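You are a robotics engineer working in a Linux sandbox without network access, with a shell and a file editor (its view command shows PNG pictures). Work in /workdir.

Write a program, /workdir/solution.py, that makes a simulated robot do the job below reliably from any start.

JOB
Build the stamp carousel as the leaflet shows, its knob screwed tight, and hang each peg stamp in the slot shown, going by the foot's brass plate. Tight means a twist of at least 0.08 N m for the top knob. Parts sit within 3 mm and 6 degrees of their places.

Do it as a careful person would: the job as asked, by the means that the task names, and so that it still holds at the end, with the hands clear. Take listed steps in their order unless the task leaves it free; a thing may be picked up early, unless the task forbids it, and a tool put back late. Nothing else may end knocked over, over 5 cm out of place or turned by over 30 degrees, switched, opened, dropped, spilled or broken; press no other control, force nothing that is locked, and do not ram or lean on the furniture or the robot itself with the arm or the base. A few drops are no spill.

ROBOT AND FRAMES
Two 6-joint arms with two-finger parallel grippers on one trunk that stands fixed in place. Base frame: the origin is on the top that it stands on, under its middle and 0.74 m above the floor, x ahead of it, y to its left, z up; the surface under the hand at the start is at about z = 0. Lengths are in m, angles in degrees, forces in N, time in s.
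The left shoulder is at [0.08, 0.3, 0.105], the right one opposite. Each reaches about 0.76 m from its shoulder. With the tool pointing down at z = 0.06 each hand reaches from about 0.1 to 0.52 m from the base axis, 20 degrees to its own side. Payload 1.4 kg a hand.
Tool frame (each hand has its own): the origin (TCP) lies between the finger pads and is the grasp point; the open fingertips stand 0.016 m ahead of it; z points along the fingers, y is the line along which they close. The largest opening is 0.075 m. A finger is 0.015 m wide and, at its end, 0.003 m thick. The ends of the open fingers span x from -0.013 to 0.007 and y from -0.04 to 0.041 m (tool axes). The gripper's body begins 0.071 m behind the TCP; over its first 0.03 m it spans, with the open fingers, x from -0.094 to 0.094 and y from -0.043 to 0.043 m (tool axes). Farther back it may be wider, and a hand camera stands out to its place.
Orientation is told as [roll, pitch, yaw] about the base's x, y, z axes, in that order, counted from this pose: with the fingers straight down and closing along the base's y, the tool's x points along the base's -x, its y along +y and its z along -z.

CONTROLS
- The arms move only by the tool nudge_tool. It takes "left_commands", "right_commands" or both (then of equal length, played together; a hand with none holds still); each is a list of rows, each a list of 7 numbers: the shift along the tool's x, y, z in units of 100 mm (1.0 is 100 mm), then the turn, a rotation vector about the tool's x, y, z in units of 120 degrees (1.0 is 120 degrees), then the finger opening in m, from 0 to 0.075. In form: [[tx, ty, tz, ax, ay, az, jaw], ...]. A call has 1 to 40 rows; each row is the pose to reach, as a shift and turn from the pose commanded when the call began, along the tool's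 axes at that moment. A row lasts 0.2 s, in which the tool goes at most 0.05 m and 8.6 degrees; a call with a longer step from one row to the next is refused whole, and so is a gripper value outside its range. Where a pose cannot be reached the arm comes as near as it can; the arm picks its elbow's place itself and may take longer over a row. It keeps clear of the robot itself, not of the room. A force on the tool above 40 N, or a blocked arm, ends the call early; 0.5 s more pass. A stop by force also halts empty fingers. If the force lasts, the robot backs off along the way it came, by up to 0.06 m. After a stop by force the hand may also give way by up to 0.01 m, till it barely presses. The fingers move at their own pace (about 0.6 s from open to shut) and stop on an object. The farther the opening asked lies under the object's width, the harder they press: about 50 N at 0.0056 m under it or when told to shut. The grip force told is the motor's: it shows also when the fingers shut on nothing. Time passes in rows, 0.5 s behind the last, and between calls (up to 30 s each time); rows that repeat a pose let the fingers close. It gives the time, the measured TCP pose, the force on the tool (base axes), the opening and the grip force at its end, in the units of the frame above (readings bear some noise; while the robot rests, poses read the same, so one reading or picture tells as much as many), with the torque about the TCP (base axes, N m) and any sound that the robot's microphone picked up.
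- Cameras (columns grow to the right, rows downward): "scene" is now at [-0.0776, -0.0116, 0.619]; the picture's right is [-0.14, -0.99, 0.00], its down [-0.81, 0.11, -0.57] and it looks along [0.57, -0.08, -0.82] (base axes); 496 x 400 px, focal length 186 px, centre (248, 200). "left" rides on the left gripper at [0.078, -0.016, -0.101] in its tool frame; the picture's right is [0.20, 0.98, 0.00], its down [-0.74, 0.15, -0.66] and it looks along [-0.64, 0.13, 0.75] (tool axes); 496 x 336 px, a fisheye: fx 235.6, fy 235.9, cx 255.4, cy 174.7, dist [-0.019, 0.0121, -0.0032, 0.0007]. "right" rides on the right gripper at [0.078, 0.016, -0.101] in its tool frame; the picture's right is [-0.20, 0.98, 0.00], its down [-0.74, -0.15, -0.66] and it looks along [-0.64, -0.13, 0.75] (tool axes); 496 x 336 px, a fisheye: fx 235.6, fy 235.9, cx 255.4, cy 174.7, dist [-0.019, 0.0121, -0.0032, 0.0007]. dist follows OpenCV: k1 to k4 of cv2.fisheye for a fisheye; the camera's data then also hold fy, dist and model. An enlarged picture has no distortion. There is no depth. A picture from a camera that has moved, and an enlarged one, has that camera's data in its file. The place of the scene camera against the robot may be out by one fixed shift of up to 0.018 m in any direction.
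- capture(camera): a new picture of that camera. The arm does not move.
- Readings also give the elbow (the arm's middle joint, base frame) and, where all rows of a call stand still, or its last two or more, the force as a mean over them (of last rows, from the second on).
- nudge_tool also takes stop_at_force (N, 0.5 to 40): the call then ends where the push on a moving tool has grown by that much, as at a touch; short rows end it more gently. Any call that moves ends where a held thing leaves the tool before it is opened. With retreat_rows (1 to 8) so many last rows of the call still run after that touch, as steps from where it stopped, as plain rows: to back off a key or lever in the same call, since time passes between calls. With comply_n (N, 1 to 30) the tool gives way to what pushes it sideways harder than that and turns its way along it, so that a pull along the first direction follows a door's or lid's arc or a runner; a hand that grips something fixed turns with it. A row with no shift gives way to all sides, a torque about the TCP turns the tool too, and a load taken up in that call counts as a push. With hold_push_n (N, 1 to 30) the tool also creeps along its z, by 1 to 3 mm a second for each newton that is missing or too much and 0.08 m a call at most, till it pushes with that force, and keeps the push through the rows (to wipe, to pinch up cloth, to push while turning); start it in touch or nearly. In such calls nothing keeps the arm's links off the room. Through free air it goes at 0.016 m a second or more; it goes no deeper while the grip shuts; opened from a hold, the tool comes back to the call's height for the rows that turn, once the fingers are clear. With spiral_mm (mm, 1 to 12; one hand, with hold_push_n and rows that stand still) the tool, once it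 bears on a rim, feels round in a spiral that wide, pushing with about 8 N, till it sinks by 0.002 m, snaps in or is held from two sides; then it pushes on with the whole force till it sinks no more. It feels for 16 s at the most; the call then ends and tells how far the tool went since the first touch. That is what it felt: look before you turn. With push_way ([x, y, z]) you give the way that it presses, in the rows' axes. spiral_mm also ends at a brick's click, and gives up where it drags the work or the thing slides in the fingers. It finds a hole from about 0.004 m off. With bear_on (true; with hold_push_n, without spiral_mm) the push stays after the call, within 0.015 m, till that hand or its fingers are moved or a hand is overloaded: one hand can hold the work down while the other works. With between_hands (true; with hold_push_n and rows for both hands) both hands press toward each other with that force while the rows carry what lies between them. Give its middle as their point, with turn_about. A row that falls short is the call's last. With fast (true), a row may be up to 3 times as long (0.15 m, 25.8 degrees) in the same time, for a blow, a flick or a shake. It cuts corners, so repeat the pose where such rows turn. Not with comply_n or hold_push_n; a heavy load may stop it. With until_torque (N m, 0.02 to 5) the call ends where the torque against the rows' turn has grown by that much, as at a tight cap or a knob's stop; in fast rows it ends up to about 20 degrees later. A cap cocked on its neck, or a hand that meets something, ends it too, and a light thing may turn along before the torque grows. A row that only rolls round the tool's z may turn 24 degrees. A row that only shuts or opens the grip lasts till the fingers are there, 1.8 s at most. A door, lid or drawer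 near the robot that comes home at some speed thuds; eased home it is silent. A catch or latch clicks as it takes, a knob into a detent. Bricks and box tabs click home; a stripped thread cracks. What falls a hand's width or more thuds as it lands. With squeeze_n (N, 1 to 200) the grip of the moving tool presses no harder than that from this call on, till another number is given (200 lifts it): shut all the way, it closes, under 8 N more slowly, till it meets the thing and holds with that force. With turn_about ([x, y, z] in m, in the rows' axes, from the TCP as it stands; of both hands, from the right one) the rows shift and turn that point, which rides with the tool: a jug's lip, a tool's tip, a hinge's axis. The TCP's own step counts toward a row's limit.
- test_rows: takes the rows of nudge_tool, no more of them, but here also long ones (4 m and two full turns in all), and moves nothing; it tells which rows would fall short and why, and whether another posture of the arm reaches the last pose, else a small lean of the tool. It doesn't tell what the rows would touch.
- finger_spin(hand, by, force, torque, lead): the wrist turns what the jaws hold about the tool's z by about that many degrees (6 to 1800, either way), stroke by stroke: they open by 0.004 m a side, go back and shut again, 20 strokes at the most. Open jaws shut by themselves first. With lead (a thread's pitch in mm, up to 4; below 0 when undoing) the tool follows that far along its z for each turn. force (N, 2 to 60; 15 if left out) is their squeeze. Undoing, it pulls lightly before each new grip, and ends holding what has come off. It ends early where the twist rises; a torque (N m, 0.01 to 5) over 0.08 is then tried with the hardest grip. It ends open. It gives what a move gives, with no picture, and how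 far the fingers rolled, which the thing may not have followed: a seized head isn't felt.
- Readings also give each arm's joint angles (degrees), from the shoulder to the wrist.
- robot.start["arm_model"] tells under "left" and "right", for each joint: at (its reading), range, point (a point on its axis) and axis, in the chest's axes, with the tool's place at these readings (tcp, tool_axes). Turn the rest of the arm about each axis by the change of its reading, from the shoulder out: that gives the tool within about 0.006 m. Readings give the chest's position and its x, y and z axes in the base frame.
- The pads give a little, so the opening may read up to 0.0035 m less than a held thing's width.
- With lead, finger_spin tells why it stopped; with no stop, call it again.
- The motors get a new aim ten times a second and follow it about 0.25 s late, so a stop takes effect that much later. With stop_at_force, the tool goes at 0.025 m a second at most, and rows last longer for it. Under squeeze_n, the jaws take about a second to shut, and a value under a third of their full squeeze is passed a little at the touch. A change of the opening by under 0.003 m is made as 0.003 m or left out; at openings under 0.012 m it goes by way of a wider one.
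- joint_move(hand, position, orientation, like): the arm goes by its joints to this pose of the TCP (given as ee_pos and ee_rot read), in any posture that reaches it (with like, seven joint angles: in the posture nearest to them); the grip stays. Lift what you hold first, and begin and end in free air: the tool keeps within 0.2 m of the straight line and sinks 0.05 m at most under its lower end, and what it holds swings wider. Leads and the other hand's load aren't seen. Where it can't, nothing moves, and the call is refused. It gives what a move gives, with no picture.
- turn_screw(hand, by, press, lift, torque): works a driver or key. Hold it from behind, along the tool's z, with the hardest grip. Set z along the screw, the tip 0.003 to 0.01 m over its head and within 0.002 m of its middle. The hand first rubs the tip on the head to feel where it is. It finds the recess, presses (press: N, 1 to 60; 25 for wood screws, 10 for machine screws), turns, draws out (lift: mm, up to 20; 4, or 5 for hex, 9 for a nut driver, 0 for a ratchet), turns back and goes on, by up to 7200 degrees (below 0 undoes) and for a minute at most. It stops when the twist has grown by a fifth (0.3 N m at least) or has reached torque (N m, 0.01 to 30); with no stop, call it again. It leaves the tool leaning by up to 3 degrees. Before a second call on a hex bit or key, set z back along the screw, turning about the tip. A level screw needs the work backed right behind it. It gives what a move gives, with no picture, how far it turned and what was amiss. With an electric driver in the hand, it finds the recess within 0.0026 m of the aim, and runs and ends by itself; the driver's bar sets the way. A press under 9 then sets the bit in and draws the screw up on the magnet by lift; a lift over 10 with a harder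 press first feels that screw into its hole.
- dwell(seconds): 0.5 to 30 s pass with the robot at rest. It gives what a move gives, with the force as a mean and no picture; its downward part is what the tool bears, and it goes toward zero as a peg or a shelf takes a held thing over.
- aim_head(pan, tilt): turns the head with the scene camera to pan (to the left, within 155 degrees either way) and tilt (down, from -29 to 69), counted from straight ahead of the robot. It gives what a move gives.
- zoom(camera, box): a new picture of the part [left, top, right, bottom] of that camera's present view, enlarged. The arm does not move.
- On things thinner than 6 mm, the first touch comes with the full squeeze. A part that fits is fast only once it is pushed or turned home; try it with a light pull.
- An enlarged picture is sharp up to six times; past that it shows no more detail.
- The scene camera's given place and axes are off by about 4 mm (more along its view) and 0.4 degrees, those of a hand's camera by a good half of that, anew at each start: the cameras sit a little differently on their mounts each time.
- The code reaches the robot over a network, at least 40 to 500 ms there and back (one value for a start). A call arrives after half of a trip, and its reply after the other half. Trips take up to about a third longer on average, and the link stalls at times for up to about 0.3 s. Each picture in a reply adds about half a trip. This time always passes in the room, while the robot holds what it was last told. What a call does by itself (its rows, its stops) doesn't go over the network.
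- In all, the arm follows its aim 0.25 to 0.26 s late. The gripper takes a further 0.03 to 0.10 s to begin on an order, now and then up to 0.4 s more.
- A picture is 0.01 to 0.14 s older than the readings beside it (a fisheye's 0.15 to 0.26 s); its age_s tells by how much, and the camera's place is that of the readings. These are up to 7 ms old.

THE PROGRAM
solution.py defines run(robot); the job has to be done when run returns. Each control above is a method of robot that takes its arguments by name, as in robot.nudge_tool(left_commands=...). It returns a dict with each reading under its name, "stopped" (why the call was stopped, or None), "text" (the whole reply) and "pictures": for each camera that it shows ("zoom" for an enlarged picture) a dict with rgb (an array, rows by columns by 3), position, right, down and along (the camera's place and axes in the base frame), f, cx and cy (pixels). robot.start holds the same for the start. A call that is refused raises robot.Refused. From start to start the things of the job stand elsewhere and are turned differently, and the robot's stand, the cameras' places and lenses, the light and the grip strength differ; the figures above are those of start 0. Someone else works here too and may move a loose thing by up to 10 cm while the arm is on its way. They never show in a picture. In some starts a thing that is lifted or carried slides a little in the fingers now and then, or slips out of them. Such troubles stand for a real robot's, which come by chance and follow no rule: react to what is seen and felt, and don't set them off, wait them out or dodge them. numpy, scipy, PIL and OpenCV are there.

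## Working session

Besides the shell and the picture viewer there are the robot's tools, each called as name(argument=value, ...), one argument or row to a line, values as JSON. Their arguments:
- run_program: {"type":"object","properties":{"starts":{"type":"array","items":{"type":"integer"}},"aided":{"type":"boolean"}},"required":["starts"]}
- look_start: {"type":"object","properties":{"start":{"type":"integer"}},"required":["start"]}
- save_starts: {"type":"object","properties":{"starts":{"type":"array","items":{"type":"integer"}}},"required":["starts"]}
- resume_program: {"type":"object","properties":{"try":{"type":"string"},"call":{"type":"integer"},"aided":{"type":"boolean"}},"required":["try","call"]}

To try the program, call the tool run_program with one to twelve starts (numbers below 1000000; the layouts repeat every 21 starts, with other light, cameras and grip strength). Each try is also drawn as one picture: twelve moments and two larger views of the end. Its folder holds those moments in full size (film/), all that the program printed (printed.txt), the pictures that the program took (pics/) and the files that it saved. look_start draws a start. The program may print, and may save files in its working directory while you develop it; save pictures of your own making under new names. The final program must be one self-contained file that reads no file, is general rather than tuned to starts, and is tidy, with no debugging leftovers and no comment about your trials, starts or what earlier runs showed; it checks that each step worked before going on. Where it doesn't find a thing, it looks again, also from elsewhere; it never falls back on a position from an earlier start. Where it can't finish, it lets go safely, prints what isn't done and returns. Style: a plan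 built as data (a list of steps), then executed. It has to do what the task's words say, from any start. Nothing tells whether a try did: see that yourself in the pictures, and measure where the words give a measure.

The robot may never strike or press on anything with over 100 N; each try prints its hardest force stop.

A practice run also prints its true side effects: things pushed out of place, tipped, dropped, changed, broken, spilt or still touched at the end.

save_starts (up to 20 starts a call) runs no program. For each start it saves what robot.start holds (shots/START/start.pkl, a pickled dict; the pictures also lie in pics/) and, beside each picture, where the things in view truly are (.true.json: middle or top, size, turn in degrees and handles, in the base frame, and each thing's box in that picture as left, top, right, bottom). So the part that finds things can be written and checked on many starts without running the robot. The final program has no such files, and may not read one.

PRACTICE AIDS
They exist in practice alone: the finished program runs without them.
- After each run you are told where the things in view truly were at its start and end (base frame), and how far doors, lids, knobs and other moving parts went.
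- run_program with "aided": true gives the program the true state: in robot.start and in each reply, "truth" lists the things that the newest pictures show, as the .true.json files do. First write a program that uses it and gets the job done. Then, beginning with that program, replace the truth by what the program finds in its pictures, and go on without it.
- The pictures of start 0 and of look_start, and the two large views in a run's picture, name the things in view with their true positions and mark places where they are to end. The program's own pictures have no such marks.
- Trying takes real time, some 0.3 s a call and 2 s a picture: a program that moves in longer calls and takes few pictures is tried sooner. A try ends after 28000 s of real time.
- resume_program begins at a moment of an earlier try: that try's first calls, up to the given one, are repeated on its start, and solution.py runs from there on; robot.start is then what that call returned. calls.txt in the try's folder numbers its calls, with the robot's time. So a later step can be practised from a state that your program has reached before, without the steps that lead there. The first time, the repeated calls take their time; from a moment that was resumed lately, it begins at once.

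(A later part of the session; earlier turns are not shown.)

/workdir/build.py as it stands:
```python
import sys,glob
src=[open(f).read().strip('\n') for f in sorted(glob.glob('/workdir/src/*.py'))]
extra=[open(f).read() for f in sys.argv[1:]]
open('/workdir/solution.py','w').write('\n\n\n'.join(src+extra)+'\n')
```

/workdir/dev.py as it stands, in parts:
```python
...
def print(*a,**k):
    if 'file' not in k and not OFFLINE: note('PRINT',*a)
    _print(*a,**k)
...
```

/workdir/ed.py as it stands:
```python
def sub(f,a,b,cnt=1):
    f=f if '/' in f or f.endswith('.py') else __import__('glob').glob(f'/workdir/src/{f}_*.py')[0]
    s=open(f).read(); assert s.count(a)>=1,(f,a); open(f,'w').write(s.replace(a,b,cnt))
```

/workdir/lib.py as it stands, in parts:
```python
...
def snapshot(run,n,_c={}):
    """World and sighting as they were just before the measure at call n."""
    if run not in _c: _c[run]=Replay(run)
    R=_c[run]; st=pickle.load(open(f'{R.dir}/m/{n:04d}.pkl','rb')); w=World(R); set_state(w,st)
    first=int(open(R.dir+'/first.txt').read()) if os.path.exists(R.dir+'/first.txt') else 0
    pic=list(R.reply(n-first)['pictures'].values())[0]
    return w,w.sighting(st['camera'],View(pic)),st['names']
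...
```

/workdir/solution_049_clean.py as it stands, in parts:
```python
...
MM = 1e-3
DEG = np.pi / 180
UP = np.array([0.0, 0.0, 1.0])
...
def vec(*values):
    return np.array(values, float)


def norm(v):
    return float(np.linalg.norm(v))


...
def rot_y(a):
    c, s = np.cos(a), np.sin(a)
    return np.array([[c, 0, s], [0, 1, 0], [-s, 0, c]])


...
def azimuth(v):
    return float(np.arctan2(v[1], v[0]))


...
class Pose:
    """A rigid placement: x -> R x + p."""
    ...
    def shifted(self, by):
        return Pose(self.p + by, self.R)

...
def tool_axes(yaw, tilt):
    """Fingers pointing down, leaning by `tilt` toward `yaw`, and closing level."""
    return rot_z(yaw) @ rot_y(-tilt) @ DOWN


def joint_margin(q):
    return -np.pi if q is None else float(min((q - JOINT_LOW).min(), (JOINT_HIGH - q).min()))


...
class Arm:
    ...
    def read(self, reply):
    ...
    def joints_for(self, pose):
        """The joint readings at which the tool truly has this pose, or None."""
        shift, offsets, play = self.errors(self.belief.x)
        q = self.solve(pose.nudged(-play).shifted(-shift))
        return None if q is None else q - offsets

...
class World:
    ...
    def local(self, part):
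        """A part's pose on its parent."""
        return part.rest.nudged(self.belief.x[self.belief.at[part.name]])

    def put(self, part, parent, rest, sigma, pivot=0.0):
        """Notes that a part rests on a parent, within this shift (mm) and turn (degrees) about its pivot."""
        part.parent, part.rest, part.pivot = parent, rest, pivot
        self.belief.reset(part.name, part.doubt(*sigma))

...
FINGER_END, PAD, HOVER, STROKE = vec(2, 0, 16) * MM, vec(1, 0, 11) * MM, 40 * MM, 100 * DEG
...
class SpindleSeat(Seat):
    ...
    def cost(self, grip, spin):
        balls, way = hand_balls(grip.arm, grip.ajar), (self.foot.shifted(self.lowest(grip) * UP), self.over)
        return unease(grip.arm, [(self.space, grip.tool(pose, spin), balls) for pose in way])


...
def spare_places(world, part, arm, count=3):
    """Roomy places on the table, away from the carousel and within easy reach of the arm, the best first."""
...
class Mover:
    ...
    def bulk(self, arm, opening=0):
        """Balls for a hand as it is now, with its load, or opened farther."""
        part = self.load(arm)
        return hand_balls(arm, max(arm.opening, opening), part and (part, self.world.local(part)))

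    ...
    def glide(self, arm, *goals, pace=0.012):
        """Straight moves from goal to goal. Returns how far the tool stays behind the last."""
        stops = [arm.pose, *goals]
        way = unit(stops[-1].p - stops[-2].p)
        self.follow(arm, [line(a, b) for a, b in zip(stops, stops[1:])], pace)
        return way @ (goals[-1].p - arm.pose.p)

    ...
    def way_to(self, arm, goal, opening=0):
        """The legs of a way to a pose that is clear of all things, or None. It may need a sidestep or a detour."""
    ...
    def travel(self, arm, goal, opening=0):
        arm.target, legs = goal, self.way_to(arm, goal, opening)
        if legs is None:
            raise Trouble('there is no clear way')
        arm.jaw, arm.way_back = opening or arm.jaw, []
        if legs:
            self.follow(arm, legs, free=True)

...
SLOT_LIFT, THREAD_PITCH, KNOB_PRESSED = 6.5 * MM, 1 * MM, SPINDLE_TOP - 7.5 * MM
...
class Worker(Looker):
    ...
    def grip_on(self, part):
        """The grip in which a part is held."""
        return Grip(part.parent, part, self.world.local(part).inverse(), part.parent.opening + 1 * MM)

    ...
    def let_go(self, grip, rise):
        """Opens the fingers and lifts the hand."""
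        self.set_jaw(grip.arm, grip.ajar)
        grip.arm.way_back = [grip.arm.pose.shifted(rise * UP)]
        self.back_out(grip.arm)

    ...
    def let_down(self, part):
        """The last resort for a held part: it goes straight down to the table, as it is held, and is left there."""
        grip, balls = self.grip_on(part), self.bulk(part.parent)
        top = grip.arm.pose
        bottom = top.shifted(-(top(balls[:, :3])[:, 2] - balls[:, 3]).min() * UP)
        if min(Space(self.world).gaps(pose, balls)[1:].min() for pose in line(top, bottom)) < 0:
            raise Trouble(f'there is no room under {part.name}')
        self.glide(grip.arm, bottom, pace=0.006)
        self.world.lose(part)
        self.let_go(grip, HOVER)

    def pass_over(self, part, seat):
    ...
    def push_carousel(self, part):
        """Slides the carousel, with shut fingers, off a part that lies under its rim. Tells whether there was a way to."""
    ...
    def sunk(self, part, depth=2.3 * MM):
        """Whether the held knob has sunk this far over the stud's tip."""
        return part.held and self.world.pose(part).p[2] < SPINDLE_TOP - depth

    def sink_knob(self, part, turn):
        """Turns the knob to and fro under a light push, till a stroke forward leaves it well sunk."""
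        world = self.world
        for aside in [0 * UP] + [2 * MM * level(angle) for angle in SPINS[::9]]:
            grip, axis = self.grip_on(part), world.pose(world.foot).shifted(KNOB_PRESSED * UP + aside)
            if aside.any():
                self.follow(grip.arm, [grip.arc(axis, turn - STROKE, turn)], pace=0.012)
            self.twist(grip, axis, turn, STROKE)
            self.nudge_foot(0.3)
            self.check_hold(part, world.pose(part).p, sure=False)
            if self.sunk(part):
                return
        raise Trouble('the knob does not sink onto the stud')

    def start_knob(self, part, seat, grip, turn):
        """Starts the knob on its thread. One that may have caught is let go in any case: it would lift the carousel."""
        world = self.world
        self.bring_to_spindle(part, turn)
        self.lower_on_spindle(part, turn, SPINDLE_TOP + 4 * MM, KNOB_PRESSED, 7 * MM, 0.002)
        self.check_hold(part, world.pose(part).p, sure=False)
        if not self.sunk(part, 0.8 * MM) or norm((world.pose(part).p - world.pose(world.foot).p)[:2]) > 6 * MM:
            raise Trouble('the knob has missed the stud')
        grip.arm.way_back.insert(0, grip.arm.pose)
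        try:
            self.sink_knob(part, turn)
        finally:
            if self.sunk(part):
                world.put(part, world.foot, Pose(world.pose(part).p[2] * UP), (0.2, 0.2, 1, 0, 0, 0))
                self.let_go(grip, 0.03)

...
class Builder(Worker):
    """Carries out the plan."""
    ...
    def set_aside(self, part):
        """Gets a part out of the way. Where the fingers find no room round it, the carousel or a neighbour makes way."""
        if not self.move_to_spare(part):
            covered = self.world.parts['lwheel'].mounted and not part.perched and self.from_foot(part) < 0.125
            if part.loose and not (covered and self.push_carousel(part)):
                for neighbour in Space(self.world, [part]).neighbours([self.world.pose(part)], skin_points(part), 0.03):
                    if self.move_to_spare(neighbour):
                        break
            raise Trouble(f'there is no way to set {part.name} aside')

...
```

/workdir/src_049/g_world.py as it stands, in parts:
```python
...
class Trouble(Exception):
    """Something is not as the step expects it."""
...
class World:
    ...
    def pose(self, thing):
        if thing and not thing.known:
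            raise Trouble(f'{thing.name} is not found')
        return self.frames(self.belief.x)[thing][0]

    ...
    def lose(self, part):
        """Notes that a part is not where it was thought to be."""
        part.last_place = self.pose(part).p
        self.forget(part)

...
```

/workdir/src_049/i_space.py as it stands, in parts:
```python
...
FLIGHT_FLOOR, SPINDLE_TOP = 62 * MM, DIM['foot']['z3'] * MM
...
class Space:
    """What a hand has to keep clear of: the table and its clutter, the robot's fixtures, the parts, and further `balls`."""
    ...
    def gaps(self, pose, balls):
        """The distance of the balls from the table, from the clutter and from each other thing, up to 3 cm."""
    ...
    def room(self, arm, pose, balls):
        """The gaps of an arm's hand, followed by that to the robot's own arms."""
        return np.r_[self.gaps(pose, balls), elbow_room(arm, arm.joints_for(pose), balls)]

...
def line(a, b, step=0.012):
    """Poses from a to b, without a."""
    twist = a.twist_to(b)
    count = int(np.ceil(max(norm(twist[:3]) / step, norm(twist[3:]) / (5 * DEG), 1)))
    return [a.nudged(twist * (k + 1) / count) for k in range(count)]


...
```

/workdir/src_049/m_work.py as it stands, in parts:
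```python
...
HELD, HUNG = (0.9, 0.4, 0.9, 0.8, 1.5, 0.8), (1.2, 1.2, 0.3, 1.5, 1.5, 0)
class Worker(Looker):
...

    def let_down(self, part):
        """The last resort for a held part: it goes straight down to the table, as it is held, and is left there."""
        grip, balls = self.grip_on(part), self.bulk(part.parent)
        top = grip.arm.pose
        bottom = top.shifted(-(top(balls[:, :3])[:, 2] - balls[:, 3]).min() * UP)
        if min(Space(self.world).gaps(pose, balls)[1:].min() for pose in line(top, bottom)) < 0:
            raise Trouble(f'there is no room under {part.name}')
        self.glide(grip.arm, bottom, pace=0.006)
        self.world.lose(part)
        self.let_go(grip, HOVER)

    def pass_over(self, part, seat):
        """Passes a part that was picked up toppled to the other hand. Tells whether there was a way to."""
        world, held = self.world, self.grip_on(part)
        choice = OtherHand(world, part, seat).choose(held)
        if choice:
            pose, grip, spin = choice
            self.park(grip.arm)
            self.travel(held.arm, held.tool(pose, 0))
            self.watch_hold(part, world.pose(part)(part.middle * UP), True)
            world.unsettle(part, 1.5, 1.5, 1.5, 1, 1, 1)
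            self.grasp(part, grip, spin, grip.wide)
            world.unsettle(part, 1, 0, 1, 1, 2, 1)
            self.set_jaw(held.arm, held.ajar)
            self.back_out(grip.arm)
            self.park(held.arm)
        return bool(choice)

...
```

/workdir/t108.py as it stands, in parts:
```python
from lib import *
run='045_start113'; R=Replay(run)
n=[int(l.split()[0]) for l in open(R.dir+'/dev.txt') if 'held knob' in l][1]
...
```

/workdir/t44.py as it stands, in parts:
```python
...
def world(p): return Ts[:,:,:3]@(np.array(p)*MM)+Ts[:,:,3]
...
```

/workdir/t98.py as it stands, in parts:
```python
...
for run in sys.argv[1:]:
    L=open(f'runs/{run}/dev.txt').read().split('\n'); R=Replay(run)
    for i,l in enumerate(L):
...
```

```bash
cd /workdir && cat ed.py && cat > p50.py <<'EOF'
from ed import sub
sub('m','''        """The last resort for a held part: it goes straight down to the table, as it is held, and is left there."""
        grip, balls = self.grip_on(part), self.bulk(part.parent)
        top = grip.arm.pose
        bottom = top.shifted(-(top(balls[:, :3])[:, 2] - balls[:, 3]).min() * UP)
        if min(Space(self.world).gaps(pose, balls)[1:].min() for pose in line(top, bottom)) < 0:
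            raise Trouble(f'there is no room under {part.name}')
        self.glide(grip.arm, bottom, pace=0.006)
        self.world.lose(part)
        self.let_go(grip, HOVER)
''','''        """The last resort for a held part: it is left on the table as it is held, at a roomy place or else right here."""
        grip, arm, space = self.grip_on(part), part.parent, Space(self.world)
        here, balls = arm.pose, self.bulk(arm, grip.ajar)
        roomy = [Pose(place + 0.12 * UP, tool_axes(azimuth(place - arm.shoulder) + aside, 35 * DEG))
                 for place in spare_places(self.world, part, arm) for aside in vec(0, 30, -30) * DEG]
        for top in roomy + [here]:
            bottom = top.shifted(-(top(balls[:, :3])[:, 2] - balls[:, 3]).min() * UP)
            clear = min(space.room(arm, pose, balls)[1:].min() for pose in line(top, bottom)) > 0
            if clear and (top is here or joint_margin(arm.joints_for(bottom)) > 0 and self.way_to(arm, top) is not None):
                if top is not here:
                    self.travel(arm, top)
                self.glide(arm, bottom, pace=0.006)
                self.world.lose(part)
                return self.let_go(grip, HOVER)
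        raise Trouble(f'there is no room under {part.name}')
''')
sub('m','''        """Whether the held knob has sunk this far over the stud's tip."""
        return part.held and self.world.pose(part).p[2] < SPINDLE_TOP - depth
''','''        """Whether the held knob is on the stud and has sunk this far over its tip."""
        if not part.held:
            return False
        place = self.world.pose(part).p
        return place[2] < SPINDLE_TOP - depth and norm((place - self.world.pose(self.world.foot).p)[:2]) < 6 * MM
''')
sub('m','''            grip, axis = self.grip_on(part), world.pose(world.foot).shifted(KNOB_PRESSED * UP + aside)
''','''            if not self.sunk(part, 0.8 * MM):
                raise Trouble('the knob has missed the stud')
            grip, axis = self.grip_on(part), world.pose(world.foot).shifted(KNOB_PRESSED * UP + aside)
''')
sub('m','''        if not self.sunk(part, 0.8 * MM) or norm((world.pose(part).p - world.pose(world.foot).p)[:2]) > 6 * MM:
            raise Trouble('the knob has missed the stud')
        grip.arm''','''        grip.arm''')
sub('n','''            if part.loose and not (covered and self.push_carousel(part)):
''','''            if part.held:
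                self.let_down(part)
            elif part.loose and not (covered and self.push_carousel(part)):
''')
sub('n',"raise Trouble(f'there is no way to set {part.name} aside')","raise Trouble(f'{part.name} was hard to set aside')")
EOF
python3 p50.py; grep -n "def room" -A12 src/i_space.py; grep -n "def gaps" -A16 src/i_space.py | head -40; grep -n "def lose" -A12 src/g_world.py; grep -n "def hand_balls" -A14 src/i_space.py;  grep -n "def skin_points" -A14 src/i_space.py
```

```text
def sub(f,a,b,cnt=1):
    f=f if '/' in f or f.endswith('.py') else __import__('glob').glob(f'/workdir/src/{f}_*.py')[0]
    s=open(f).read(); assert s.count(a)>=1,(f,a); open(f,'w').write(s.replace(a,b,cnt))
106:    def room(self, arm, pose, balls):
107-        """The gaps of an arm's hand, followed by that to the robot's own arms."""
108-        return np.r_[self.gaps(pose, balls), elbow_room(arm, arm.joints_for(pose), balls)]
109-
110-    def neighbours(self, poses, balls, within):
111-        """The loose parts that come this near to the balls at any of these poses, the nearest first."""
112-        gaps = np.min([self.gaps(pose, balls) for pose in poses], 0)
113-        near = dict.fromkeys(self.owners[k] for k in np.argsort(gaps) if gaps[k] < within)
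114-        return [part for part in near if part and part.loose and part.name != 'foot']
115-
116-    def screening(self, eye, point):
117-        """How much stands in the line of sight: 0 for nothing, 1 or more for each thing that blocks it."""
118-        sight = np.pad(np.linspace(eye, point, 30), ((0, 0), (0, 1)))
89:    def gaps(self, pose, balls):
90-        """The distance of the balls from the table, from the clutter and from each other thing, up to 3 cm."""
91-        points, radii = pose(balls[:, :3]), balls[:, 3:]
92-        size = np.hypot(self.rows[:, 6], self.rows[:, 7])[:, None] + 0.03
93-        low, high = (points - radii).min(0), (points + radii).max(0)
94-        near = np.all((self.rows[:, :3] + size > low) & (self.rows[:, :3] - size < high), 1)
95-        middle, axis, (radius, half) = self.rows[near, :3], self.rows[near, 3:6], self.rows[near, 6:].T
96-        along = points @ axis.T - np.sum(middle * axis, 1)
97-        square_distance = np.sum(points ** 2, 1)[:, None] - 2 * points @ middle.T + np.sum(middle ** 2, 1)
98-        side, end = np.sqrt(np.maximum(square_distance - along ** 2, 0)) - radius, np.abs(along) - half
99-        distance = np.minimum(np.maximum(side, end), 0) + np.hypot(np.maximum(side, 0), np.maximum(end, 0))
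100-        gaps = np.full(len(self.rows), 0.03)
101-        gaps[near] = (distance - radii).min(0)
102-        outside = [(points @ faces[:, :3].T + faces[:, 3]).max(1, keepdims=True) - radii for faces in self.clutter]
103-        clutter = min(map(np.min, outside + [base_gaps(points) - radii]))
104-        return np.minimum(np.r_[(points[:, 2:] - radii).min(), clutter, gaps], 0.03)
105-
153:    def lose(self, part):
154-        """Notes that a part is not where it was thought to be."""
155-        part.last_place = self.pose(part).p
156-        self.forget(part)
157-
158-    def forget(self, part):
159-        part.parent, part.rest = None, None
160-
161-    @contextmanager
162-    def supposing(self):
163-        """Within it parts may be put elsewhere; afterwards all is as before."""
164-        x, P = self.belief.x.copy(), self.belief.P.copy()
165-        places = {part: (part.parent, part.rest, part.pivot) for part in self.parts.values()}
50:def hand_balls(arm, opening, load=None):
51-    """Balls (x, y, z, radius) in the tool's frame for a hand and its load (part, pose in the hand)."""
52-    finger = FINGER_POINTS + [0, opening / 2, 0, 0]
53-    balls = [finger, finger * [1, -1, 1, 1], PALM_BALLS[arm.side]]
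54-    if load:
55-        balls.append(placed(skin_points(load[0]), load[1]))
56-    return np.vstack(balls)
57-
58-
59-def elbow_room(arm, q, balls):
60-    """How far a hand stays out of the zones round its own upper arm and the other shoulder, which the robot does not enter."""
61-    tool, joints, _ = arm.chain(q)
62-    points, way = tool(balls[:, :3]), unit(joints[2] - joints[1])
63-    along = ((points - joints[1]) @ way).clip(0, UPPER_ARM)
64-    own = np.linalg.norm(points - joints[1] - along[:, None] * way, axis=1) - np.interp(along, (0, 0.04), (0.048, 0.04))
32:def skin_points(part):
33-    """Points on the part's surface, as balls of no size."""
34-    rings = [circle(radius, middle + up * half, int(12 + radius / 0.002))
35-             for middle, radius, half in cylinders_of(part) for up in (-1, 0, 1)]
36-    return np.pad(np.vstack(rings), ((0, 0), (0, 1)))
37-
38-
39-FLIGHT_FLOOR, SPINDLE_TOP = 62 * MM, DIM['foot']['z3'] * MM
40-FINGER_POINTS = finger_points()
41-PALM_BALLS = {side: palm_balls(side) for side in (1, -1)}
42-# The robot's mast and the columns of its arms: middle, axis, radius, half height.
43-FIXTURES = [[0, 0, 0.35, *UP, 0.065, 0.35], [0.06, 0.3, 0.04, *UP, 0.055, 0.04], [0.06, -0.3, 0.04, *UP, 0.055, 0.04]]
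44-
45-
46-def placed(balls, pose):
```

```bash
cd /workdir && cat > p51.py <<'EOF'
import re
f='src/m_work.py'; s=open(f).read()
a=s.index('    def let_down(self, part):'); b=s.index('    def pass_over(')
s=s[:a]+'''    def ground_under(self, arm, top):
        """Where a hand that goes straight down from a pose meets the table, or None if something is in the way."""
        balls, space = self.bulk(arm), Space(self.world)
        bottom = top.shifted(-(top(balls[:, :3])[:, 2] - balls[:, 3]).min() * UP)
        return bottom if min(space.gaps(pose, balls)[1:].min() for pose in line(top, bottom)) > 0 else None

    def let_down(self, part):
        """The last resort for a held part: it is left on the table as it is held, at a roomy place if there is a way to one."""
        grip, arm = self.grip_on(part), part.parent
        for place, aside in product(spare_places(self.world, part, arm), vec(0, 30, -30) * DEG):
            over = Pose(place + 0.12 * UP, tool_axes(azimuth(place - arm.shoulder) + aside, 35 * DEG))
            if self.ground_under(arm, over) and self.way_to(arm, over) is not None:
                self.travel(arm, over)
                break
        ground = self.ground_under(arm, arm.pose)
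        if not ground:
            raise Trouble(f'there is no room under {part.name}')
        self.glide(arm, ground, pace=0.006)
        self.world.lose(part)
        self.let_go(grip, HOVER)

'''+s[b:]
open(f,'w').write(s)
EOF
python3 p51.py; cat > t109.py <<'EOF'
from lib import *
# offline: does let_down find a roomy place for any part, any pivot?
for run in ('045_start113','045_start108','045_start110'):
    L=open(f'runs/{run}/dev.txt').read().split('\n'); res=[]
    for name in ('collar1','sleeve1','lwheel','red','swheel','black','knob'):
        n=[int(l.split()[0]) for l in L if f'held {name}' in l][0]
        w,s,_=snapshot(run,n); k=Builder(w); part=w.parts[name]; arm=part.parent; L0=w.local(part); g0=k.grip_on(part); t=''
        for piv in (-80,-40,25,50,85):
            w.put(part,arm,Pose(PAD)@Pose(R=rot_y(piv*DEG))@Pose(-PAD)@L0,HELD,g0.pivot); ok=0
            for i,(place,aside) in enumerate(product(spare_places(w,part,arm),vec(0,30,-30)*DEG)):
                over=Pose(place+0.12*UP,tool_axes(azimuth(place-arm.shoulder)+aside,35*DEG)); g=k.ground_under(arm,over)
                if g and k.way_to(arm,over) is not None: ok=i+1; break
            t+=str(ok)+('' if not ok or joint_margin(arm.joints_for(g))>0 else '!')
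        res.append(name+':'+t)
    print(run,' '.join(res))
EOF
python3 t109.py
```

```text
045_start113 collar1:11111 sleeve1:11111 lwheel:11111 red:11111 swheel:11111 black:11111 knob:11111
045_start108 collar1:11111 sleeve1:11111 lwheel:11111 red:11111 swheel:11111 black:11111 knob:11111
045_start110 collar1:11111 sleeve1:11111 lwheel:11111 red:11111 swheel:11111 black:11111 knob:11111
```

```bash
cd /workdir && python3 build.py && awk 'length>130' solution.py | wc -l && rm -rf src_051 && cp -r src src_051 && python3 build.py dev.py
```

```text
0
```

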